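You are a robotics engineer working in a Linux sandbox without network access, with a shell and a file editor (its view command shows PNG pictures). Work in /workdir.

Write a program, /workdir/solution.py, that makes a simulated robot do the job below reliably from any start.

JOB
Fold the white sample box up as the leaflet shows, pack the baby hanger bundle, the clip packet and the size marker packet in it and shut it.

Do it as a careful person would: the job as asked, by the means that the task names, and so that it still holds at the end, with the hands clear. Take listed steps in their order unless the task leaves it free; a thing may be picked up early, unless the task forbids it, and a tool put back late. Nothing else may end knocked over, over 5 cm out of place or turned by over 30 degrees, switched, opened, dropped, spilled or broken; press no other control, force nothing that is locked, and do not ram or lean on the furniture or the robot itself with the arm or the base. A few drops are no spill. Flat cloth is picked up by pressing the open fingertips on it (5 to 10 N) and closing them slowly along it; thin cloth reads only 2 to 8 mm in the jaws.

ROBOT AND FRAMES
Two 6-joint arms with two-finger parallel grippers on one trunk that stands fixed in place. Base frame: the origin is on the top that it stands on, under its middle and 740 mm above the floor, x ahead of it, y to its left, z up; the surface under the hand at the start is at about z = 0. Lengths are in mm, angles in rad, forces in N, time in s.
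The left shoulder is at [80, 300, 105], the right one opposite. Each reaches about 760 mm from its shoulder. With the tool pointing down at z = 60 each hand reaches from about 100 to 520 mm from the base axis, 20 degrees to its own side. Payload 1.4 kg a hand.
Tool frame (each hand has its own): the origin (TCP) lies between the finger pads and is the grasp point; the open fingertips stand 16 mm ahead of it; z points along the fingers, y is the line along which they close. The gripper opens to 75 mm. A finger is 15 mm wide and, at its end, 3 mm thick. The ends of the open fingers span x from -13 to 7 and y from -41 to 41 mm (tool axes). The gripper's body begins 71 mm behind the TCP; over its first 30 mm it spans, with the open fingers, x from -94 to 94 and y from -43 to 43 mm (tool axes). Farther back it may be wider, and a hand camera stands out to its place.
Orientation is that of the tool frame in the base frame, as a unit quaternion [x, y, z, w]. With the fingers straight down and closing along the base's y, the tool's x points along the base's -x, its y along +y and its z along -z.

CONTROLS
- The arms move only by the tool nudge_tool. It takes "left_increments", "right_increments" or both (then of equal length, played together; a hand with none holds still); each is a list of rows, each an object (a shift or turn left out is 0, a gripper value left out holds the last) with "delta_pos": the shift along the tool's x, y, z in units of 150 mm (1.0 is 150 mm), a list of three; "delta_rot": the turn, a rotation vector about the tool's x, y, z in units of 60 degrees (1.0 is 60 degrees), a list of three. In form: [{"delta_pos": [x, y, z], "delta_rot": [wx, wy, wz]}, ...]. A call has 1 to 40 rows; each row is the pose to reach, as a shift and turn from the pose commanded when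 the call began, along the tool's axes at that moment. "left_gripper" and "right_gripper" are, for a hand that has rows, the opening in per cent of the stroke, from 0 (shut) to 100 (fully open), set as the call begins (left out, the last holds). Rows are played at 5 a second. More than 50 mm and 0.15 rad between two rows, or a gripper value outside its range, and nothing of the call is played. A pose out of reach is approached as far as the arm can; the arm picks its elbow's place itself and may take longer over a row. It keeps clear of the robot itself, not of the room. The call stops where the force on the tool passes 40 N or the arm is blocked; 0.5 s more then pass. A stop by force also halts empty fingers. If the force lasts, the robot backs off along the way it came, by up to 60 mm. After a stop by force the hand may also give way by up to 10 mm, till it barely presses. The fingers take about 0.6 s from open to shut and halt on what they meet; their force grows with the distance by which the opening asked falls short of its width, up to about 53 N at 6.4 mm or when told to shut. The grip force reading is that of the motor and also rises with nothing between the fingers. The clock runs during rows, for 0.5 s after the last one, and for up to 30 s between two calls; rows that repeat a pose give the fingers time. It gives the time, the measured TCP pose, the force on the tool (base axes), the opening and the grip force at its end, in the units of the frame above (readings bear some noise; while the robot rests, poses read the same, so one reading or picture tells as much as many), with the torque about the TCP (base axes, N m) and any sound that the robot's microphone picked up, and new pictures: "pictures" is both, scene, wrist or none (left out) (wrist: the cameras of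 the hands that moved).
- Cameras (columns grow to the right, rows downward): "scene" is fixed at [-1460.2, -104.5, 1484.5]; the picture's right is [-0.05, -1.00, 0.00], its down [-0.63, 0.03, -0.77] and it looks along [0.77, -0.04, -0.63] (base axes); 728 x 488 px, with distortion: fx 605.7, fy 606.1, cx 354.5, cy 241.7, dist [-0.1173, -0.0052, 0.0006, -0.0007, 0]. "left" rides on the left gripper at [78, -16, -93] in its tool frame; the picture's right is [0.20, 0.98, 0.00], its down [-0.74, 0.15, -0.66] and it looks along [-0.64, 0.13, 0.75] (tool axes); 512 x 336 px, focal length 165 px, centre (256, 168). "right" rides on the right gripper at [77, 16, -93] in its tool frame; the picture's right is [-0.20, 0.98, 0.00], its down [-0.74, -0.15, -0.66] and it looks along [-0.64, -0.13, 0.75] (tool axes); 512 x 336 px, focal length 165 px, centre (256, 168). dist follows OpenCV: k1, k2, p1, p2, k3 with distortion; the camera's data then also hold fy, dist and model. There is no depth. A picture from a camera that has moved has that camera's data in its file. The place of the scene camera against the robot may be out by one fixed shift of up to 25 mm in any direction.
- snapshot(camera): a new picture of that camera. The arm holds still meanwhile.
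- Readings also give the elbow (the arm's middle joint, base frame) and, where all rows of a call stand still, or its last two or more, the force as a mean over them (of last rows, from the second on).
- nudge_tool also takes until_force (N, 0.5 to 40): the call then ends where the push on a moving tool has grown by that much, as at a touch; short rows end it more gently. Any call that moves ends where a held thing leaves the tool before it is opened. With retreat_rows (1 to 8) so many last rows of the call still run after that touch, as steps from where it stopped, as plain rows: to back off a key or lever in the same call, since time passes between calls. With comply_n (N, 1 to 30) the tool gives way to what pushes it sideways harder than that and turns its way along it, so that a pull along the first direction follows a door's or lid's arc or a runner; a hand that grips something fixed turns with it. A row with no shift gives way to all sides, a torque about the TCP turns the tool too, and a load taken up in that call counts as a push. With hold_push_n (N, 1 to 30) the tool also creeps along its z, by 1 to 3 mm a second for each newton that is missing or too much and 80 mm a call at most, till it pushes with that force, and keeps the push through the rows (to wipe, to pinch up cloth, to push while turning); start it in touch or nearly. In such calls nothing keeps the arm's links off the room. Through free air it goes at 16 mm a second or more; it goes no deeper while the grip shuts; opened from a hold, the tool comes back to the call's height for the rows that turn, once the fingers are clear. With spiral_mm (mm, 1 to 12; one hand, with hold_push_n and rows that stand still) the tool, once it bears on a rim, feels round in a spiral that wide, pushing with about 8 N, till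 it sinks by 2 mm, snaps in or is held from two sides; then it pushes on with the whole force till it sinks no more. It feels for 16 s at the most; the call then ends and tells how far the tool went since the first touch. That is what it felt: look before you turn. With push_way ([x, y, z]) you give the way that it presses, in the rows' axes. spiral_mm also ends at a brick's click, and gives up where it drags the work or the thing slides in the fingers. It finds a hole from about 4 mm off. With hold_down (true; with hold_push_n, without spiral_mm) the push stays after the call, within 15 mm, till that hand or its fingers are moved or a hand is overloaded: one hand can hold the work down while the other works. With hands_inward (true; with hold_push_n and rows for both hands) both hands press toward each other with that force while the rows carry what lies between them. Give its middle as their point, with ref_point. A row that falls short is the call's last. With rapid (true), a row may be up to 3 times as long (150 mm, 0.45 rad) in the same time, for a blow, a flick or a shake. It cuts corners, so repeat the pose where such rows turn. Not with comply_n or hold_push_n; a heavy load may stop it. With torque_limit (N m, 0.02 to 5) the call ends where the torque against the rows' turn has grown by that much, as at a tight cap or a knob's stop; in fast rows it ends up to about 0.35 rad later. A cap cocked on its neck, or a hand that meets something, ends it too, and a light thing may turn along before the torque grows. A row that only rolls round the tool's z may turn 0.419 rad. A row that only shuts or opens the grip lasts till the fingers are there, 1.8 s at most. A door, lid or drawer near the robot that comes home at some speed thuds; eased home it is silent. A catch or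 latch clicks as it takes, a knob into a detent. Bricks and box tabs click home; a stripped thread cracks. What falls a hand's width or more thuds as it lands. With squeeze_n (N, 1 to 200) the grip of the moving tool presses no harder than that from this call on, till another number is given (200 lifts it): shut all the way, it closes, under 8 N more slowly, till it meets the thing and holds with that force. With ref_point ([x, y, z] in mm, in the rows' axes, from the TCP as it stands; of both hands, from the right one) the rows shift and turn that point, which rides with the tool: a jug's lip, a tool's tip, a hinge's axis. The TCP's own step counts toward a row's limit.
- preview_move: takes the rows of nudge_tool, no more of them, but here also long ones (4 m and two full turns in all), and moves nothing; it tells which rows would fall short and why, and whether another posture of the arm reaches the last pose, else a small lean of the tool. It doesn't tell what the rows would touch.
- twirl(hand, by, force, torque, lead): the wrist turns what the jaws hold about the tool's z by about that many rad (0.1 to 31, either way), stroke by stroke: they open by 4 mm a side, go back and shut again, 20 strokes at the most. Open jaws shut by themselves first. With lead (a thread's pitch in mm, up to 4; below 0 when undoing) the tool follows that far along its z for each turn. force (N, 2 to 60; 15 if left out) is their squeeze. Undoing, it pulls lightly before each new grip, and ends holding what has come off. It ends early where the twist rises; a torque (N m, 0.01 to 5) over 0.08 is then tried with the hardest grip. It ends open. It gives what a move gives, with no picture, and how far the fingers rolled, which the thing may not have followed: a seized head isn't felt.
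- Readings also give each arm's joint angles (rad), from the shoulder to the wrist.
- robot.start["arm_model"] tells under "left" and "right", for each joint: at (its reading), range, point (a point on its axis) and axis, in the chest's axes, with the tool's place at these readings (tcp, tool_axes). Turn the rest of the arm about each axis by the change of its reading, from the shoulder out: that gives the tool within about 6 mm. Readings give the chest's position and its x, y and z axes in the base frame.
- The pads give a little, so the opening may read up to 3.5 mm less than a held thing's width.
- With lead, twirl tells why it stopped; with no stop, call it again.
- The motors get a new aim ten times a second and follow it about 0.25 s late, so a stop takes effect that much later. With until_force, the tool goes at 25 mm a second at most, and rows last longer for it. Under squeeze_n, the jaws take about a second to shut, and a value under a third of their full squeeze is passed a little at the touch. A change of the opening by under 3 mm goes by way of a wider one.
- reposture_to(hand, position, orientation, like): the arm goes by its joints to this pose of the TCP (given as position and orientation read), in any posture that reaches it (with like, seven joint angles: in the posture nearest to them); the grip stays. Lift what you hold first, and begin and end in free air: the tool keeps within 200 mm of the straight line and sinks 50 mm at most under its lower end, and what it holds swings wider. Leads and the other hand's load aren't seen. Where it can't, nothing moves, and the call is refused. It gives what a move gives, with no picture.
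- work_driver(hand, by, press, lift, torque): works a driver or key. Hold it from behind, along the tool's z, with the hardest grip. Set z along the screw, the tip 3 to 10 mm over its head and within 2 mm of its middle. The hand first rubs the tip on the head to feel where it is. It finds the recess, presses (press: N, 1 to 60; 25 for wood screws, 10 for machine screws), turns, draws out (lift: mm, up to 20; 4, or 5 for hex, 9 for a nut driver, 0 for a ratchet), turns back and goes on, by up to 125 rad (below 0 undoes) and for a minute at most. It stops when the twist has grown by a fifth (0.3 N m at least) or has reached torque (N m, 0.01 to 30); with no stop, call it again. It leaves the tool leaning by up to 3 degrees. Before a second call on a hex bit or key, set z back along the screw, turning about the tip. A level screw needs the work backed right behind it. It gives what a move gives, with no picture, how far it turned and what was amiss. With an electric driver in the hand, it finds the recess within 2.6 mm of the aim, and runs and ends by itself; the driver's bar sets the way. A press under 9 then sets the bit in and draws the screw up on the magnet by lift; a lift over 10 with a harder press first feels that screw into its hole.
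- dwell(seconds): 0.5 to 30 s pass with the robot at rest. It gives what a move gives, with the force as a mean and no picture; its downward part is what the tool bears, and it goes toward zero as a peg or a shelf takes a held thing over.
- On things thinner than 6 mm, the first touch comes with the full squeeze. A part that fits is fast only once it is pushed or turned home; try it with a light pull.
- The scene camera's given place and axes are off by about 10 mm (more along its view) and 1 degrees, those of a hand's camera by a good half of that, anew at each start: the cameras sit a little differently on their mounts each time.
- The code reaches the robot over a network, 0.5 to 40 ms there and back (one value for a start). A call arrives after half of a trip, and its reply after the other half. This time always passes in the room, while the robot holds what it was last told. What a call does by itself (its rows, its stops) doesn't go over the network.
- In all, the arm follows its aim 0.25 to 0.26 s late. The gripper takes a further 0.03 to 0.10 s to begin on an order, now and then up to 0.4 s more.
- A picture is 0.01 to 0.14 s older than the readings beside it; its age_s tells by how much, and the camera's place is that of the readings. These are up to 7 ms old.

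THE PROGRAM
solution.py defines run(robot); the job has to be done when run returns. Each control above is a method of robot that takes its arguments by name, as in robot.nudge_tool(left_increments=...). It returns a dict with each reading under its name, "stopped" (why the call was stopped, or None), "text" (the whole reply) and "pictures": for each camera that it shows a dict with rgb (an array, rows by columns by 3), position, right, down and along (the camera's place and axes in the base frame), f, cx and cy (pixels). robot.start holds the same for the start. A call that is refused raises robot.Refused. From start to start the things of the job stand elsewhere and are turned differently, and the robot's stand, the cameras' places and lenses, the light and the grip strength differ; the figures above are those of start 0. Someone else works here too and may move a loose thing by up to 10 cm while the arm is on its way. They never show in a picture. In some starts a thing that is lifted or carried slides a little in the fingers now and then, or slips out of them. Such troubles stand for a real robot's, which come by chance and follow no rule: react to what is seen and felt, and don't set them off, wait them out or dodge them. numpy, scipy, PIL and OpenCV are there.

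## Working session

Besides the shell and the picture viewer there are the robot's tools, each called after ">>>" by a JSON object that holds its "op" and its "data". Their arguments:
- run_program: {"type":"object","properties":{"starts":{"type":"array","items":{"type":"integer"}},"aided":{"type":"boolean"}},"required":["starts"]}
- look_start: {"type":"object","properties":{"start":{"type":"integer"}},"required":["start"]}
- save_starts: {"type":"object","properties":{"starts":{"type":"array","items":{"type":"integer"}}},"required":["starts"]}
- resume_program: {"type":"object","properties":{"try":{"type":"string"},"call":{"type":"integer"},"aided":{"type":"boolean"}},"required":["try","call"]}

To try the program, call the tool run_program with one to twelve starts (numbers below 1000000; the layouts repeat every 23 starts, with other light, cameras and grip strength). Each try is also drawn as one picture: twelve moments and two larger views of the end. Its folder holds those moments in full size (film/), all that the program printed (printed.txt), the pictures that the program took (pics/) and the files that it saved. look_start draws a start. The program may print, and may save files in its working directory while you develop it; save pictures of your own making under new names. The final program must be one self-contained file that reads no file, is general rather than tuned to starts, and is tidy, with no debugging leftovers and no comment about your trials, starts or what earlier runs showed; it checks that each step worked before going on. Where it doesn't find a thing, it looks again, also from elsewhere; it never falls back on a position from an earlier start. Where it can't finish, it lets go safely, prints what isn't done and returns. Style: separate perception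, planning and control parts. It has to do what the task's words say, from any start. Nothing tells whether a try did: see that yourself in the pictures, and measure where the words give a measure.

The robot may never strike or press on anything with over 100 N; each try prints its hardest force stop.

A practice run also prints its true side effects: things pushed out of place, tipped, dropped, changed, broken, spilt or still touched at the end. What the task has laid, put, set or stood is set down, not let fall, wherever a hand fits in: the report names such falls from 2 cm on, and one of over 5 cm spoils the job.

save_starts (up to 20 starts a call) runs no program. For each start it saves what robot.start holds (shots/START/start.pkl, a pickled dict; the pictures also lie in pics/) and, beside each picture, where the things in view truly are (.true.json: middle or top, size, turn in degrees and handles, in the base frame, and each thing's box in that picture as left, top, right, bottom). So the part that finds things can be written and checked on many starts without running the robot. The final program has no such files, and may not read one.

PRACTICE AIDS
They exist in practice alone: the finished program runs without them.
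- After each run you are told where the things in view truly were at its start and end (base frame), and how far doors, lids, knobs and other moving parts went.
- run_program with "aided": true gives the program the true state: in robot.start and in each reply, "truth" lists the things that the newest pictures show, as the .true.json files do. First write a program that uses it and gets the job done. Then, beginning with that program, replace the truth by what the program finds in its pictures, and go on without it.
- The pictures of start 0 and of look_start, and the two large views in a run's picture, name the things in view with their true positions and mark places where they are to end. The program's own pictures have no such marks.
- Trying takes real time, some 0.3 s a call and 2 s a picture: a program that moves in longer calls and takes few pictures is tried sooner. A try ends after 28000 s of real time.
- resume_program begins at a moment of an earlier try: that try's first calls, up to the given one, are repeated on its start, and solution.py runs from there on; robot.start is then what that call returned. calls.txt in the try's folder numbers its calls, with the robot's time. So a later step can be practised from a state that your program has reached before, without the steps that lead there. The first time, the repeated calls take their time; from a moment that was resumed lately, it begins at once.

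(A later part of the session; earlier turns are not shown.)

```bash
cd /workdir && cat src/f_skills.py
```

```text
# ======================================================================================
# Control: what the hands do to the box and the things
# ======================================================================================

TOUCH = 4.0


class Hands:
    """Single actions. Each ends with the hand clear of the box, and notes what it expects to have done."""

    def __init__(self, rig, eyes):
        self.rig, self.eyes, self.world = rig, eyes, rig.world
        self.left, self.right = rig.arms['left'], rig.arms['right']

    def choose(self, choice, alone=False):
        cost, option = choice.best(self.world, alone=alone)
        if cost >= 1000:
            raise Failure(f'the {choice.hand} hand cannot reach where it is needed')
        return option

    def approach(self, tool, opening):
        self.right.travel(tool, opening)
        self.eyes.glance('right')

    def expect(self, angles):
        self.world.box = self.world.box.folded(angles)

    def pinch(self, most=8.0, squeeze=FULL_SQUEEZE):
        """Shut the right hand on card."""
        self.right.stay(opening=0, squeeze=squeeze, hold=3 if squeeze == FULL_SQUEEZE else 5)
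        if self.right.opening > most:
            raise Failure('the jaws did not shut on the card')

    def back_off(self, arm):
        """Let go of whatever a hand holds or presses on, and draw it back."""
        if arm.pushing:
            arm.stay()
        if arm.tool[2, 3] < 110:
            arm.stay(opening=min(STROKE, arm.opening + 22), hold=2)
            ways = [shift(z=up) @ arm.aim @ shift(z=-back) for up, back in ((25, 45), (0, 50), (0, 30), (0, 10))]
            arm.move(next((way for way in ways if joint_margin(joints_for(arm.hand, way)) > 2), arm.aim), speed=70)

    def let_go(self):
        """After a trouble: draw the hands back as far as they will go. A fingertip on the flat lid may stay."""
        for arm in (self.right, self.left):
            if arm is self.right or arm.opening > 2 or arm.tool[2, 3] > 30:
                with contextlib.suppress(Failure):
                    self.back_off(arm)

    def lift_off(self, arm):
        if arm.pushing:
            arm.stay()
        if arm.tool[2, 3] < 40:
            arm.move(shift(z=35) @ arm.aim)

    def rest(self, arm):
        if travel_cost(rest_posture(arm.hand), arm.goal) > 0.05:
            self.lift_off(arm)
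            arm.travel(rest_posture(arm.hand), STROKE)

    def pin(self):
        """The left hand presses on the flat lid and stays there."""
        arm, box = self.left, self.world.box
        if not arm.pushing:
            spot, pitch = self.choose(pin_choice(box))
            tool = reaching('left', apply(box.place, (*spot, CARD)), pitch)
            if gap(tool, arm.tool)[0] > 20:
                self.lift_off(arm)
                arm.travel(shift(z=30) @ tool, 0)
                arm.move(shift(z=-8) @ tool, speed=35)
            arm.move(tool, push=(-PIN_FORCE * Z, FINGERTIP), hold=1)

    def persist(self, action, *arguments, **options):
        """Go on with a move of the right hand that is stopped only because card snaps or slides along its fingers."""
        pinned = self.left.pushing
        for _ in range(3):
            try:
                return action(*arguments, **options)
            except Stopped:
                if pinned:
                    self.pin()
        return action(*arguments, **options)

    def level(self, style, crease, tilt, opening):
        """Tilt the pressing hand till both fingertips bear, or the outer one would miss a flat edge. Gives the tilt."""
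        arm, last = self.right, 0.0
        for _ in range(6):
            arm.move(style.stroking(crease, tilt, opening), push=style.pressing(PRESS, opening), hold=1)
            force, moment = crease[:3, :3].T @ arm.force, 1000 * crease[:3, :3].T @ arm.moment
            balance = (moment[0] - FINGERTIP[2] * force[1]) / max(force[2], 5.0) / (opening / 2 + 1.5)
            if -0.7 < balance < 0.55 or last * balance < 0:
                break
            tilt, last = tilt + 0.7 * np.sign(balance), balance
        return tilt

    def roll_up(self, style, crease, length, now, top):
        """One fingertip presses by a crease, the other takes the panel's edge, and the hand rolls inward.
        Tells whether the edge stayed on the finger."""
        arm, span, flat = self.right, length * cosd(now), now < 15
        opening, tilt = min(STROKE, span + 12 + min(now, 8)), -2.7 * flat
        push, held = style.pressing(PRESS, span), False
        arm.stay(opening=opening)
        arm.land(style.stroking(crease, tilt, opening), crease[:3, 1])
        with contextlib.suppress(Stopped):
            if flat:
                tilt = self.level(style, crease, tilt, opening)
            else:
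                arm.stay(push=push)
            self.persist(arm.move, style.stroking(crease, tilt, span + (2 if flat else -8)), opening=0, squeeze=17,
                         push=push, hold=5)
            if flat and arm.opening > span - 14:
                tilt = min(top, 25)
                arm.move([style.stroking(crease, angle, span + 2) for angle in (2, 8, tilt)], spin=25, push=push)
            held = arm.opening > (span - 14 if flat else 1)
            while held and tilt < (top if arm.opening > 12 else 38):
                tilt = min(top if arm.opening > 12 else 38, tilt + 20)
                arm.move(style.stroking(crease, tilt, arm.opening + 2, -1), spin=25, push=push)
                held = arm.opening > 1
            self.rig.wait(2 if held else 0.5)
            if held and arm.opening < 12:
                tilt = -3
                arm.move(style.stroking(crease, tilt, 3), spin=25, push=(-TOUCH * Z, FINGERTIP))
            arm.stay(push=style.pressing(TOUCH, arm.opening))
        arm.move(style.tool(crease, -3, 9, tilt, STROKE), opening=STROKE, speed=70, hold=1)
        arm.move([style.tool(crease, -5, 25, 0.7 * tilt, STROKE), style.tool(crease, -3, 25 if top < 30 else length + 20, 0, STROKE)])
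        return held

    def stroke(self, name, top=58):
        """Lift a lying panel further. A short stroke first raises the edge of flat card, so that it can be taken well."""
        box, length = unrolled(self.world.box, name), PANELS[name].length
        style, crease, now = self.choose(stroke_choice(box, name)), box.crease(name), box.angles[name]
        self.approach(style.tool(crease, -3, 22 + length * sind(now), 0, STROKE), STROKE)
        if now < 8:
            any(self.roll_up(style, crease, length, 0, 27) for _ in range(2))
        self.roll_up(style, crease, length, max(now, 8), top)
        self.world.box = box.folded({name: 35 if now < 15 else max(now + 5, 58)})

    def take_panel(self, style, name, radius):
        """Grip a raised panel with the fingers in line with it. Gives the angle at which it is then held."""
        box, length = self.world.box, PANELS[name].length
        now, crease = box.angles[name], box.crease(name)
        angle = max(now, min(now + 22, 72))
        self.approach(style.holding(crease, angle, length + 24), 34 + 2 * length * sind(angle - now) / 1.5)
        self.right.move(style.holding(crease, angle, radius), speed=60)
        self.pinch()
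        return angle

    def leave_panel(self, style, name, angle):
        self.expect({name: angle})
        self.right.stay(opening=24, hold=1)
        self.right.move(style.holding(self.world.box.crease(name), angle, PANELS[name].length + 28))

    def bend_side(self, name):
        """Fold a raised side far over, so that it stands upright when it has sprung back."""
        arm, crease = self.right, self.world.box.crease(name)
        style = self.choose(side_choice(self.world.box, name))
        first = self.take_panel(style, name, SIDE_GRIP)
        over = SIDE_OVER + (6 if first > 76 else 0)
        arm.move([style.holding(crease, first + share * (over - first), SIDE_GRIP, 4 * share)
                  for share in np.linspace(0.2, 1, 5)], push=(-3 * Z, FINGERTIP), hold=1)
        self.rig.wait(8)
        arm.move([style.holding(crease, angle, SIDE_GRIP) for angle in np.linspace(over, 86, 4)[1:]])
        self.leave_panel(style, name, 86)

    def bend_wing(self, name):
        arm, crease = self.right, self.world.box.crease(name)
        style = self.choose(wing_choice(self.world.box, name))
        first = self.take_panel(style, name, WING_GRIP)
        arm.move([style.holding(crease, angle, WING_GRIP) for angle in np.linspace(first, 90 + WING_TILT, 5)[1:]],
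                 spin=25, push=(-3 * Z, FINGERTIP))
        arm.move(wing_pressed(style, crease), opening=WING_OPENING, speed=25, push=(-9 * Z, FINGERTIP), hold=3)
        self.rig.wait(6)
        arm.move([style.holding(crease, angle, WING_GRIP) for angle in (135, 115, 95)])
        self.leave_panel(style, name, 91)

    def bend_ear(self, name):
        arm, box = self.right, self.world.box
        way, now = self.choose(ear_choice(box, name)), box.angles[name]
        first, final = now + way.askew, way.end == EAR_OVER
        self.approach(way.tool(box, name, now, -14, way.askew), 40 + way.askew)
        arm.move(way.tool(box, name, now, 30, way.askew), speed=60)
        arm.move(way.tool(box, name, first), opening=0, hold=3)
        arm.move([way.tool(box, name, angle) for angle in np.linspace(first, way.end + 2, 8)[1:]], hold=1)
        if final:
            self.rig.wait(4)
        rest = max(ear_rest(way.end), first)
        arm.move([way.tool(box, name, angle) for angle in np.linspace(way.end, rest, 4)[1:]])
        arm.stay(opening=20, hold=1)
        arm.move(way.tool(box, name, rest, -16))
        self.expect({name: rest})

    def break_front(self):
        """Bend the front wall's crease for the first time, as in a stroke."""
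        arm, box = self.right, self.world.box
        style, crease, inward = self.choose(break_choice(box)), box.crease('front wall'), box.place[:3, 1]
        self.approach(style.tool(crease, behind_inner_wall(box), 72, 0, STROKE), STROKE)
        arm.move(style.tool(crease, behind_inner_wall(box), 20, 0, STROKE), speed=60)
        arm.move(style.tool(crease, 5, 10, 0, STROKE), speed=60, push=(1.5 * inward, FINGERTIP))
        arm.move(style.tool(crease, -7, 1.5, 0, STROKE), speed=40, push=(2 * inward - 2 * Z, FINGERTIP))
        push = style.pressing(PRESS + 1, 63)
        arm.stay(push=push)
        self.persist(arm.move, style.stroking(crease, 0, 63), opening=0, squeeze=16, push=push, hold=6)
        with contextlib.suppress(Stopped):
            for tilt, hold in ((19, 0), (31, 0), (42, 12)):
                if arm.opening > 48:
                    arm.move(style.stroking(crease, tilt, arm.opening + 2), spin=25, push=push, hold=hold)
            if arm.opening > 48:
                arm.move(style.stroking(crease, 20, arm.opening + 2), push=style.pressing(8, 63))
            arm.stay(push=style.pressing(2, 63))
        arm.move(style.tool(crease, -3, 6, 18, STROKE), opening=STROKE, hold=2)
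        arm.move([style.tool(crease, 8, 14, 10, STROKE), style.tool(crease, 22, 95, 5, STROKE)])
        self.expect({'front wall': 20})

    def raise_front(self):
        """Stand the front wall up against the ears by its inner wall."""
        arm, box = self.right, self.world.box
        style, steps, force = self.choose(front_choice(box)), front_raising(box), np.zeros(3)
        self.approach(holding_front(style, box, *steps[0], 66), 60)
        arm.move(holding_front(style, box, *steps[0]), speed=60)
        self.pinch()
        for step in steps[1:]:
            force = arm.follow(holding_front(style, box, *step), force, 6, speed=50, spin=25)
        arm.stay(push=(force, FINGERTIP))
        self.rig.wait(6)
        arm.move([holding_front(style, box, 68, 126), holding_front(style, box, 48, 112)], speed=50)
        arm.stay(opening=24, hold=1)
        arm.move(holding_front(style, box, 48, 112, 72))
        self.expect({'front wall': 47, 'wall top': 8, 'inner wall': 56})

    def roll_inner_wall(self):
        """Push the inner wall over the ears, squeeze the double wall and press on it till the tabs click home."""
        arm, box = self.right, self.world.box
        style, crease, force = self.choose(roll_choice(box)), box.crease('front wall'), np.zeros(3)
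        first, *tools = rolling_tools(style, box)
        self.approach(first, ROLL_OPENING)
        for tool in tools:
            force = self.persist(arm.follow, tool, force, 14, style.inner(ROLL_OPENING), speed=50, hold=1)
        for width, height, tilt in ((31, 48, -4), (26, 41, -3), (21, 35, -2), (16, 30, -1), (10, 27, 0)):
            force = self.persist(arm.follow, style.tool(crease, 1.5 - width, height, tilt, width), force, 16,
                                 style.inner(width), speed=25, opening=width if width > 10 else 0, hold=2)
        clicks = self.rig.clicks
        for _ in range(3 if apply(arm.tool, FINGERTIP)[2] < 42 and arm.opening < 24 else 0):
            arm.stay(opening=24, hold=1)
            arm.move([straddling(style, box, 24, 25, 0.2), straddling(style, box, 24, 27, 1)], speed=60)
            self.persist(arm.move, straddling(style, box, 10, 25, 1), opening=0, squeeze=10, hold=8)
            self.persist(arm.move, straddling(style, box, 10, 18, 1), hold=1)
            for push, hold in ((18, 3), (26, 3), (32, 18)):
                self.persist(arm.stay, push=(-push * Z, PALM), hold=hold)
            self.persist(arm.stay, opening=10.2, squeeze=10, push=(-32 * Z, PALM), hold=6)
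            self.persist(arm.move, shift(z=9) @ arm.aim, hold=1)
            if self.rig.clicks >= clicks + 2:
                break
        arm.stay(opening=40, hold=2)
        arm.move(shift(z=65) @ arm.aim)
        latched = {name: 89.5 for name in FRONT + FRONT_EARS + SIDES}
        self.expect(latched if self.rig.clicks > clicks else {'front wall': 55, 'wall top': 25, 'inner wall': 75})

    def take_wall(self, style, name):
        box = self.world.box
        self.approach(wall_tool(style, box, name, 84), 36 + max(0.0, 72 - box.angles[name]))
        self.right.move(wall_tool(style, box, name), speed=60)
        self.pinch(*((16, 25) if name == 'front wall' else ()))

    def leave_wall(self, style, name):
        self.right.stay(opening=28, hold=1)
        self.right.move(wall_tool(style, self.world.box, name, 86))

    def slide(self, goal):
        """Slide the box by one of its sides toward a place, as far as one grip will take it."""
        box = self.world.box
        self.rest(self.left)
        name, style, route = plan_carry(self.world, box, box_route(self.world, box, goal))
        self.take_wall(style, name)
        self.right.move([wall_tool(style, box.moved(place), name) for place in route], speed=70, spin=20, hold=1)
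        self.world.box = box.moved(route[-1])
        self.leave_wall(style, name)

    def swing_lid(self, way, swings, force=np.zeros(3)):
        """The left fingertips push the lid through some angles. Gives the force that this takes."""
        for swing in swings:
            box = self.world.box.swung(swing)
            normal = box.panel('tuck')[:3, 2]
            force = self.left.follow(way.tool(box, swing), normal * (force @ normal), 5, ways=(normal,), speed=90, hold=1)
            self.world.box = box
        return force

    def raise_lid(self):
        """Fold the back wall up by the lid while the right hand presses on the floor, and let it spring back."""
        box = self.world.box
        spot, *slant = self.choose(floor_press_choice(box), alone=True)
        way, tool = self.choose(lid_choice(box, SWING_RAISED), alone=True), reaching('right', apply(box.place, (*spot, CARD)), *slant)
        self.approach(shift(z=80) @ tool, 0)
        self.right.move(shift(z=15) @ tool)
        self.right.move(shift(z=-5) @ tool, speed=35)
        self.right.move(tool, push=(-PRESS * Z, FINGERTIP))
        self.left.travel(way.start(box), 0)
        self.swing_lid(way, np.linspace(box.swing, SWING_RAISED, 8))
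        self.rig.wait(6)
        self.left.move([way.tool(box, swing) for swing in np.linspace(SWING_RAISED, SWING_REST, 5)[1:]], speed=90)
        self.world.box = box.swung(SWING_REST)
        self.left.move(shift(*25 * box.place[:3, 1] - 20 * Z) @ way.start(self.world.box))
        self.right.stay()
        self.right.move(shift(z=80) @ tool)

    def push_lid(self):
        """The left hand swings the lid over while the right one holds the box, and stays on it."""
        box = self.world.box
        style, way = self.choose(anchor_choice(box)), self.choose(lid_choice(box, SWING_OVER), alone=True)
        self.take_wall(style, 'front wall')
        self.left.travel(way.start(box), 0)
        force = self.swing_lid(way, np.linspace(box.swing, SWING_FREE, int((SWING_FREE - box.swing) / 12) + 2))
        self.right.stay(opening=30, hold=1)
        self.right.move(anchor_tools(style, box)[1:])
        self.swing_lid(way, np.linspace(SWING_FREE, SWING_OVER, 3)[1:], force)

    def tuck_in(self):
        """The right hand takes the lid over, bends the tuck between its fingers and presses it down into the box."""
        arm, box = self.right, self.world.box
        style, forward = self.choose(corner_choice(box)), -box.place[:3, 1]
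        push = (0.6 * forward - 1.3 * Z, FINGERTIP)
        self.approach(*corner_grip(style, box, 18, 22))
        arm.move(corner_grip(style, box, 18, -8)[0], speed=50, push=push)
        self.left.move(shift(*30 * Z - 20 * forward) @ self.left.aim, speed=70)
        self.left.move(shift(*10 * Z - 70 * forward) @ self.left.aim)
        box = box.swung(SWING_BEND)
        arm.move(corner_grip(style, box, 18)[0], speed=50, spin=20, push=push, hold=1)
        for angle in np.linspace(box.angles['tuck'], TUCK_BENT, 4):
            box = box.folded({'tuck': angle})
            tool, opening = corner_grip(style, box)
            arm.move(tool, speed=40, spin=20, opening=opening, push=push, hold=1)
        for swing in (160, SWING_IN):
            arm.move(corner_grip(style, box.swung(swing))[0], speed=40, spin=20, push=push, hold=1)
        arm.move(lid_pressed(style, box.swung(SWING_IN + 2)), speed=40, spin=25, opening=LID_OPENING, push=push, hold=1)
        self.world.box = box = box.folded({'tuck': 90.0}).swung(180)
        arm.move(lid_pressed(style, box), speed=25, push=(-4 * Z, FINGERTIP), hold=1)
        arm.stay(push=(-14 * Z, FINGERTIP), hold=1)
        self.rig.wait(8)
        arm.stay()
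        arm.move(shift(z=45) @ arm.aim, speed=40)

    def hover(self, arm, name, targets, dislikes):
        """Go above a thing and look at it, till the hand stands right for it. Gives the grip and the target."""
        world = self.world
        for _ in range(4):
            before = world.items[name]
            style, index = self.choose(transfer_choice(world, arm.hand, name, before, targets, dislikes))
            arm.travel(item_tool(style, name, before, HOVER), item_opening(name))
            self.eyes.check(arm.hand, name)
            if np.all(np.less(gap(before, world.items[name]), (14, 12))):
                return style, targets[index]
        raise Failure(f'the {name} does not stay where it is seen')

    def transfer(self, arm, name, targets, dislikes=None):
        """Pick a thing up and set it down at one of the targets."""
        world, item = self.world, ITEMS[name]
        style, target = self.hover(arm, name, targets, dislikes)
        start = world.items[name]
        arm.move([item_tool(style, name, start, 35), item_tool(style, name, start)], speed=70, hold=1)
        arm.stay(opening=0, squeeze=25, hold=6)

        def check_hold():
            if not item.width / 2 - 1.5 < arm.opening < item.width + 12:
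                raise Failure(f'the {name} is not in the hand')

        check_hold()
        arm.move(item_tool(style, name, start, HOVER), speed=90)
        check_hold()
        load = apply(inverse(item_tool(style, name, np.eye(4))), outline_points(item.shape, 40.0) * (1, 1, 0))
        arm.travel(item_tool(style, name, target, HOVER), load=load)
        check_hold()
        world.items[name] = target
        arm.move(item_tool(style, name, target), speed=60, hold=1)
        arm.stay(opening=arm.opening + 13, hold=2)
        arm.move(item_tool(style, name, target, HOVER), speed=90)
        arm.stay(opening=STROKE, hold=1)
        self.eyes.check(arm.hand, name)

    def drag(self, arm, name):
        """Draw a thing nearer that lies too far off to be gripped."""
        world = self.world
        self.eyes.inspect(arm.hand, name)
        way, *slant = self.choose(drag_choice(world, arm.hand, name))
        top = apply(world.items[name], (0, ITEMS[name].grip_y, ITEM_HEIGHT))
        arm.travel(reaching(arm.hand, top + 45 * Z, *slant), 0)
        arm.move(reaching(arm.hand, top, *slant), speed=50, push=(-2 * Z, FINGERTIP))
        arm.move([reaching(arm.hand, top + share * way, *slant) for share in (0.5, 1)], speed=60,
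                 push=(1.5 * unit(way) - 4 * Z, FINGERTIP))
        arm.move(reaching(arm.hand, top + way + 55 * Z, *slant))
        world.items[name] = shift(*way) @ world.items[name]
        self.eyes.inspect(arm.hand, name)
```

```bash
cd /workdir && cat src/c_planning.py | head -420
```

```text
# ======================================================================================
# Planning: clearance and free paths
# ======================================================================================

# Spheres (x, y, z, radius) round the gripper and round one finger, in tool axes.
BODY_SPHERES = np.array([(x, y, -88, 19) for x in (-76, -45, -14) for y in (-25, 25)]
                        + [(x, y, -77, 7) for x in (-88, -66, -44, -22, 0) for y in (-37, 37)]
                        + [(-45, 0, -115, 35), (-45, 0, -145, 35), (30, 0, -108, 20), (58, 0, -104, 20)], float)
CAMERA_SPHERE = {'left': (80, -16, -100, 24), 'right': (80, 16, -100, 24)}
FINGER_SPHERES = np.array([(2, 3, -15, 4), (-16, 3, -15, 4), (-34, 3, -15, 4), (-2, 8, -40, 8), (-28, 8, -40, 8),
                           (-54, 8, -40, 8), (-5, 12, -60, 12), (-38, 12, -60, 12), (-72, 12, -60, 12)], float)
POLE_SPHERES = np.array([(0, 0, 10, 55), (0, 0, 60, 40)] + [(-0.3 * z, 0, z, 32) for z in range(100, 600, 40)], float)
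BASE_RADIUS = 42.0
ARM_MARGIN = np.array([0, 0, 0, 20.0])
JOINT_LEVERS = np.array([400.0, 380.0, 330.0, 200.0, 160.0, 90.0])
# The middle four joints of postures with the hand drawn in: low, half up and high.
DRAWN_IN = np.radians([(-8, 110, 78, 0), (-25, 100, 80, 0), (-35, 85, 75, 0)])


def arm_spheres(hand, q, opening):
    """Centres and radii of spheres that cover an arm from its shoulder to near its fingertips."""
    points, axes, tool = chain(hand, q)
    fingers = FINGER_SPHERES + (0, opening / 2, 0, 0)
    on_tool = np.vstack([fingers, fingers * (1, -1, 1, 1), BODY_SPHERES, CAMERA_SPHERE[hand]])
    centres = [on_tool[:, :3] @ np.swapaxes(tool[..., :3, :3], -1, -2) + tool[..., None, :3, 3]]
    radii = [on_tool[:, 3]]
    shoulder, elbow, pitch, wrist = (points[..., k, None, :] for k in range(1, 5))
    forearm = elbow + 0.057 * (pitch - elbow) - 0.231 * np.cross(axes[..., 2, None, :], pitch - elbow)
    motor = wrist + 66 * axes[..., 4, None, :]
    for start, end, shares, radius in ((wrist, motor, (0, 0.5, 1), 38), (motor, pitch, (0.5, 1), 38),
                                       (pitch, forearm, (0.2, 0.4, 0.6, 0.8, 1), 34),
                                       (elbow, shoulder, (0, 0.2, 0.4, 0.6, 0.8), 38)):
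        shares = np.array(shares, float)[:, None]
        centres.append(start * (1 - shares) + end * shares)
        radii.append(np.full(len(shares), radius))
    return np.concatenate(centres, -2), np.concatenate(radii)


def segment_distance(points, start, end):
    way = end - start
    share = np.clip(((points - start) * way).sum(-1) / (way * way).sum(-1), 0, 1)
    return np.linalg.norm(points - start - share[..., None] * way, axis=-1)


def self_clearance(hand, q):
    """How far the hand stays outside the zone that the robot keeps free round its upper arm and base."""
    points, _, tool = chain(hand, q)
    marks = np.array([(*CAMERA_SPHERE[hand][:3], 72, 92), (-94, 0, -88, 124, 135), (0, 0, -88, 104, 115),
                      (0, 40, 0, 80, 92), (0, -40, 0, 80, 92)], float)
    places = marks[:, :3] @ np.swapaxes(tool[..., :3, :3], -1, -2) + tool[..., None, :3, 3]
    to_arm = segment_distance(places, points[..., None, 1, :], points[..., None, 2, :]) - marks[:, 3]
    to_base = segment_distance(places, ARM_BASE[hand] - 150 * Z, ARM_BASE[hand]) - marks[:, 4]
    return np.minimum(np.minimum(to_arm, to_base).min(-1), 3 * (156 - np.degrees(q[..., 2])))


def base_spheres(hand):
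    return np.array([(*ARM_BASE[hand][:2], z, BASE_RADIUS) for z in (20, 60, 110)])


def standing_spheres(hand, q, opening):
    centres, radii = arm_spheres(hand, q, opening)
    return np.c_[centres, radii]


def sphere_distance(points, spheres):
    distances = cdist(points.reshape(-1, 3), spheres[:, :3])
    distances -= spheres[:, 3]
    return distances.min(-1).reshape(points.shape[:-1])


def leaflet_distance(points, leaflet):
    if leaflet is None:
        return np.full(points.shape[:-1], 1e3)
    x, y, z = np.moveaxis((points - leaflet[:3, 3]) @ leaflet[:3, :3], -1, 0)
    face = z * sind(LEAFLET_LEAN) - (y + LEAFLET_DEPTH / 2) * cosd(LEAFLET_LEAN)
    return beyond(np.stack([np.abs(x) - LEAFLET_WIDTH / 2, np.maximum(face, y - LEAFLET_DEPTH / 2),
                            z - LEAFLET_HEIGHT], -1))


def box_distance(points, box, touched=()):
    nearest = np.full(points.shape[:-1], 1e3)
    for (name, panel), frame in zip(PANELS.items(), [] if box is None else box.frames()):
        if name not in touched:
            nearest = np.minimum(nearest, panel.distance(frame, points))
    return nearest


class World:
    """What is known of the things on the table and of the arms."""

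    def __init__(self):
        self.box = self.leaflet = None
        self.items = {}
        self.errors = dict.fromkeys(HANDS, USUAL_ERRORS)
        self.bodies = {}

    def distance(self, hand, points, box, touched=(), alone=False):
        """How far points of an arm are from the table, the leaflet, the box and the rest of the robot."""
        other = other_hand(hand)
        robot = np.vstack([POLE_SPHERES, base_spheres(other)] + ([] if alone else [self.bodies[other] + ARM_MARGIN]))
        return np.min([points[..., 2], sphere_distance(points, robot), leaflet_distance(points, self.leaflet),
                       box_distance(points, box, touched)], 0)

    def clearance(self, hand, q, opening, box, touched=(), alone=False):
        centres, radii = arm_spheres(hand, q, opening)
        return (self.distance(hand, centres, box, touched, alone) - radii).min(-1)

    def room(self, hand, q, opening, load=()):
        """The clearance for travel, which also counts the fingertips and the points of a load (tool axes)."""
        tool = tool_pose(hand, q)
        points = np.array([FINGERTIP + (0, side * (opening / 2 + 1.5), 0) for side in (-1, 0, 1)] + list(load))
        points = points @ np.swapaxes(tool[..., :3, :3], -1, -2) + tool[..., None, :3, 3]
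        tips = np.minimum(self.distance(hand, points, self.box) - 5, points[..., 2] - ITEM_HEIGHT).min(-1)
        if len(load):
            own = np.concatenate([segment_distance(points, *np.moveaxis(chain(hand, q)[0][..., None, 1:3, :], -2, 0)),
                                  sphere_distance(points, base_spheres(hand)) + 40], -1)
            tips = np.minimum(tips, own.min(-1) - 40)
        return np.min([tips, self.clearance(hand, q, opening, self.box), self_clearance(hand, q)], 0)

    def screens(self, hand=None, body=None):
        """Spheres round the parts of the robot that may stand in a picture; a hand's camera knows its own gripper."""
        bodies = self.bodies | ({hand: (self.bodies[hand] if body is None else body)[-10:]} if hand else {})
        return np.vstack([POLE_SPHERES, *map(base_spheres, HANDS), *bodies.values()])

    def item_points(self, name, place=None):
        return apply(self.items[name] if place is None else place, outline_points(ITEMS[name].shape))

    def ground_room(self, points, without=()):
        """How far points (in rows) stay from the leaflet, the trunk and the things on the table."""
        room = np.minimum(leaflet_distance(points, self.leaflet), sphere_distance(points, POLE_SPHERES[:2]))
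        for name in set(self.items) - set(without):
            room = np.minimum(room, sphere_distance(points, np.insert(self.item_points(name), 3, 4.0, 1)))
        return room.min(-1)


def joint_line(hand, postures, shift_a_row=36.0, turn_a_row=7.0):
    """Rows along straight lines in joint space."""
    rows = []
    for a, b in zip(postures, postures[1:]):
        tools = tool_pose(hand, np.linspace(a, b, 7))
        steps = np.array([gap(A, B) for A, B in zip(tools, tools[1:])]).max(0) * 6
        count = int(max(steps[0] / shift_a_row, steps[1] / turn_a_row, np.degrees(np.abs(b - a).max()) / 9)) + 1
        rows += list(np.linspace(a, b, count + 1)[1:])
    return np.array(rows)


def find_path(room, start, goal, wanted):
    """Postures from start to goal between which room(postures) stays large: a roadmap that is checked lazily."""
    ends = np.array([start, goal])
    at_ends = room(ends) - 2

    def free(q):
        away = np.linalg.norm((q[:, None] - ends) * JOINT_LEVERS, axis=-1)
        return room(q) >= np.minimum((at_ends + 0.1 * away).min(1), wanted)

    def leg_free(a, b):
        return free(np.linspace(a, b, int(np.linalg.norm((b - a) * JOINT_LEVERS) / 12) + 3)).all()

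    if leg_free(start, goal):
        return [start, goal]
    random = np.random.default_rng(0)
    for count in (250, 800, 2000):
        shares = random.choice([0, 0, 0.2, 0.4, 0.6, 0.8, 1, 1], (count, 1))
        nodes = start * (1 - shares) + goal * shares
        drawn_in = DRAWN_IN[random.choice(len(DRAWN_IN), count)]
        nodes[:, 1:5] += random.choice([0, 0.3, 0.6, 1], (count, 1)) * (drawn_in - nodes[:, 1:5])
        nodes += random.choice([10, 25, 50, 90], (count, 1)) / JOINT_LEVERS * random.normal(size=(count, 6))
        nodes = np.clip(nodes, JOINT_LOW + 0.08, JOINT_HIGH - 0.08)
        nodes = np.vstack([ends, nodes[free(nodes)]])
        tree = KDTree(nodes * JOINT_LEVERS)
        lengths, near = (each[:, 1:] for each in tree.query(tree.data, min(25, len(nodes))))
        graph = csr_matrix(((lengths * (1 + lengths / 400)).ravel(), near.ravel(), near.shape[1] * np.arange(len(nodes) + 1)))
        graph.resize(len(nodes), len(nodes))
        graph, good = graph.maximum(graph.T), set()
        for _ in range(60):
            before, route = dijkstra(graph, indices=1, return_predecessors=True)[1], [0]
            while before[route[-1]] >= 0:
                route.append(before[route[-1]])
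            if route[-1] != 1:
                break
            for a, b in set(zip(route, route[1:])) - good:
                if leg_free(nodes[a], nodes[b]):
                    good.add((a, b))
                else:
                    graph[a, b] = graph[b, a] = np.inf
            if good.issuperset(zip(route, route[1:])):
                path = [start]
                while len(route) > 1:
                    far = next(k for k in range(len(route) - 1, 0, -1) if k == 1 or leg_free(path[-1], nodes[route[k]]))
                    route = route[far:]
                    path.append(nodes[route[0]])
                return path
    return None


def free_path(world, hand, start, goal, opening, load=()):
    for wanted in (18.0, 6.0):
        path = find_path(lambda q: world.room(hand, q, opening, load), start, goal, wanted)
        if path:
            return joint_line(hand, path)
    raise Failure(f'no free path for the {hand} arm')


# ======================================================================================
# Planning: where to look from
# ======================================================================================

def pan_posture(hand, bearing):
    """A posture close to the arm's base from which its camera looks out over the table."""
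    return joints_for(hand, flat_pose(*ARM_BASE[hand][:2], bearing) @ shift(250, 0, 140) @ DOWN)


def rest_posture(hand):
    return pan_posture(hand, 10 if hand == 'left' else -75)


def view_postures(world, view, focus, start, distances, count):
    """Free postures, near ones first, from which a hand's camera has a point in its picture."""
    azimuth, elevation, distance, roll, nod, side = np.random.default_rng(count).uniform(
        (0, 30, distances[0], -180, -28, -22), (360, 88, distances[1], 180, 4, 22), (6000, 6)).T
    axes = Rotation.from_euler('ZX', np.c_[azimuth, -90 - elevation], degrees=True)
    cameras = np.tile(np.eye(4), (len(azimuth), 1, 1))
    cameras[:, :3, 3] = focus - distance[:, None] * axes.apply(Z)
    cameras[:, :3, :3] = (axes * Rotation.from_euler('ZXY', np.c_[roll, nod, side], degrees=True)).as_matrix()
    postures = joints_for(view.hand, cameras @ inverse(view.mount))
    postures = postures[joint_margin(postures) > 9]
    centres, radii = arm_spheres(view.hand, postures, STROKE)
    apart = (sphere_distance(centres, world.bodies[other_hand(view.hand)]) - radii)[:, :-3].min(-1)
    spare = np.minimum(world.room(view.hand, postures, STROKE) - 25, (apart - 70) / 2)
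    postures = postures[spare > (0 if (spare > 0).sum() > 5 else -15)]
    if not len(postures):
        raise Failure(f'the {view.hand} hand cannot look there')
    order = np.argsort(travel_cost(postures, start))
    return postures[np.r_[order[:count // 2], order[count // 2::max(1, len(order) * 2 // count)]][:count]]


def steep_view(world, view, focus, start):
    """The posture from which a hand's camera tells best where a point on the table lies."""
    postures = view_postures(world, view, focus, start, (150, 450), 80)
    offsets = (tool_pose(view.hand, postures) @ view.mount)[:, :3, 3] - focus
    return postures[np.argmin((offsets ** 2).sum(1) / offsets[:, 2] / 200 + 0.5 * travel_cost(postures, start))]


def travel_cost(postures, start):
    return np.linalg.norm((postures - start) * JOINT_LEVERS, axis=-1) / 400


def view_gains(world, view, unknowns, postures):
    """For each posture: the information about the unknowns that a picture from there should give."""
    readings = postures - joint_errors(view.hand, postures, world.errors[view.hand])
    return np.array([unknowns.gain(view.imagined(read, world.screens(view.hand, standing_spheres(view.hand, q, STROKE))),
                                   world.leaflet) for q, read in zip(postures, readings)])


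def view_costs(postures, start, taken, travel_weight):
    """Far postures take time, and those near one already taken tell little that is new."""
    return travel_weight * travel_cost(postures, start) + sum(np.exp(-(travel_cost(postures, q) / 0.3) ** 2) for q in taken)


def best_view(information, gains, measures, costs):
    """The view that leaves the least doubt in some measures (rows of factors of the unknowns), for its cost."""
    doubts = np.einsum('ij,njk,ik->n', measures, np.linalg.inv(information + gains), measures)
    return np.argmin(np.log(doubts) + costs)


def tip_measures(view, postures, box):
    """How the place of the fingertips on the box, at some postures, depends on its place and the hand's errors."""
    rows = []
    for q in postures:
        errors = view.imagined(q, None).error_screws(np.eye(4)) * (np.arange(18) // 6 != 1)[:, None]
        motions = np.vstack([-frame_screws(box.place)[[3, 4, 2]], errors])
        rows.append((np.cross(motions[:, :3], apply(tool_pose(view.hand, q), FINGERTIP)) + motions[:, 3:]).T)
    return np.vstack(rows)


# ======================================================================================
# Planning: choosing among ways to do an action
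# ======================================================================================

POOR = 6.0


class Key(NamedTuple):
    """A pose that an action passes, the box at that time, the panels it may touch and its push (force, point)."""
    tool: np.ndarray
    opening: float
    box: Box
    touched: tuple = ()
    push: tuple = (np.zeros(3), FINGERTIP)


class Choice:
    """The options for one action of a hand; keys(option) gives the poses that it passes."""

    def __init__(self, hand, options, keys, dislike=lambda option: 0.0):
        self.hand, self.options = hand, list(options)
        table = [keys(option) for option in self.options]
        self.keys = table[0]
        self.tools = np.array([[key.tool for key in row] for row in table])
        self.pushes = np.array([[key.push for key in row] for row in table])
        self.dislikes = np.array([dislike(option) for option in self.options])

    def key_costs(self, world, motion=np.eye(4), alone=False):
        """For each option and key: a cost for being near to joint limits and to obstacles, with all moved."""
        postures = joints_for(self.hand, inverse(base_error(self.hand, world.errors[self.hand])) @ motion @ self.tools)
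        costs = np.where(joint_margin(postures) < -3, 1000.0, 0.0)
        for k, key in enumerate(self.keys):
            open_options = np.flatnonzero(costs[:, :k + 1].max(1) < 1000)
            q, (forces, points) = postures[open_options, k], np.moveaxis(self.pushes[open_options, k], 1, 0)
            commands = (q - joint_errors(self.hand, q, world.errors[self.hand])
                        + joint_give(self.hand, q, forces @ motion[:3, :3].T, points))
            clearance = world.clearance(self.hand, q, key.opening, key.box.moved(motion @ key.box.place), key.touched, alone)
            shares = np.array([(joint_margin(commands) - 1) / 12, clearance / 16, self_clearance(self.hand, commands) / 20])
            costs[open_options, k] = (np.maximum(0, 1 - shares) ** 2 + 4 * (shares < 0)).sum(0)
        return costs

    def best(self, world, motion=np.eye(4), alone=False):
        costs = self.key_costs(world, motion, alone).sum(1) + self.dislikes
        return costs.min(), self.options[costs.argmin()]


def work_place(along, across, yaw):
    """A place in the strip of table that runs out from the trunk, past the right arm."""
    return turn(Z, -43) @ flat_pose(along, across, yaw + 43)


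def base_room(points):
    """How far the raised ones among some points of the box stay from the right arm's base."""
    return np.min(sphere_distance(points, base_spheres('right')), where=points[:, 2] > 12, initial=1e3)


def box_room(world, box, place, without=()):
    points = apply(place, outline_points(box.shape(), 20.0))
    return min(world.ground_room(points, without), base_room(points))


def lifting_cost(world, box, name):
    """How hard it is to lift a side where the box lies."""
    swept = np.vstack([apply(box.place, outline_points(box.folded({name: angle}).shape())) for angle in (20, 45, 70, 100, 130)])
    return stroke_choice(box, name).best(world)[0] + max(0.0, 20 - base_room(swept))


def choose_place(world, box, wanted, actions, without=()):
    """Where the box should lie for some actions: where it lies if that will do, else near the wanted place."""
    choices = actions(box.moved(np.eye(4)))

    def cost(place):
        room = box_room(world, box, place, without)
        return sum(choice.best(world, place, alone=True)[0] for choice in choices) + max(0.0, 25 - room) / 5

    steps = [shift(x=20), shift(x=-20), shift(y=25), shift(y=-25), turn(Z, 7), turn(Z, -7)]
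    best, least = wanted, cost(wanted)
    for _ in range(4):
        if least < 1.0:
            break
        costs = [cost(best @ step) + 0.3 for step in steps]
        if min(costs) >= least:
            break
        best, least = best @ steps[np.argmin(costs)], min(costs) - 0.3
    return box.place if cost(box.place) < least + 1.0 else best


def box_route(world, box, goal, without=()):
    """Places along which the box can slide to a goal without meeting anything, bent aside if need be."""
    start, routes = box.place, []
    turning = wrap(yaw_of(goal) - yaw_of(start))
    shares = np.linspace(0, 1, int(max(gap(start, goal)[0] / 50, abs(turning) / 12)) + 3)
    enough = min(12.0, box_room(world, box, start, without), box_room(world, box, goal, without))
    for change in [turning] + [turning - 360 * np.sign(turning)] * int(abs(turning) > 120):
        for bend in (0, -20, 20, -40, 40, -60, 60):
            middles = (start[:3, 3] + shares[:, None] * (goal - start)[:3, 3]
                       + np.minimum(1, 2 * np.sin(np.pi * shares))[:, None] * work_place(0, bend, 0)[:3, 3])
            route = [flat_pose(*middle[:2], yaw_of(start) + change * share) for middle, share in zip(middles, shares)]
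            room = min(box_room(world, box, place, without) for place in route)
            routes.append((max(0.0, enough - room) + abs(bend) / 20 + abs(change) / 100, route))
    return min(routes, key=lambda each: each[0])[1][1:]


# ======================================================================================
# Planning: how the hand meets the box
# ======================================================================================

PALM = np.array([-90.0, 0.0, -71.0])
PRESS = 20.0
LEANS = (-30, -15, 0, 15, 30)
GRIP_PLACES = ({name: (-55, -28, 0, 28, 55) for name in SIDES + ('tuck',)} | {name: (-22, 0, 22) for name in WINGS}
               | {name: (-30, -15, 0, 15, 30) for name in FRONT})


class Style(NamedTuple):
    """How the jaws stand across a crease: how far along it, leaning along it, and which finger is the inner one."""
    along: float
    lean: float
    flip: int

    def tool(self, frame, y, z, tilt=0.0, opening=0.0):
        """The tool with its inner fingertip at (y, z) of a crease frame, tilted inward."""
        return (frame @ shift(self.along, y, z) @ turn(X, tilt) @ shift(y=opening / 2) @ turn(Y, self.lean)
                @ turn(Z, 180 * self.flip) @ DOWN @ shift(*-FINGERTIP))

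    def stroking(self, crease, tilt, opening, y=-3.0):
        """The tool with its inner fingertip on the card beside a crease."""
        return self.tool(crease, y, CARD / 2, tilt, opening)

    def holding(self, crease, angle, radius, lead=0.0):
        """The tool in line with a panel, its fingertips at a distance from the crease."""
        return self.tool(crease @ turn(X, angle - 90), -CARD / 2, radius, lead, CARD)

    def inner(self, opening):
        return FINGERTIP + (0, (1 if self.flip else -1) * opening / 2, 0)

    def pressing(self, force, opening):
        return -force * Z, self.inner(opening)

    def dislike(self):
        return 0.01 * abs(self.lean) + 0.002 * abs(self.along)
```

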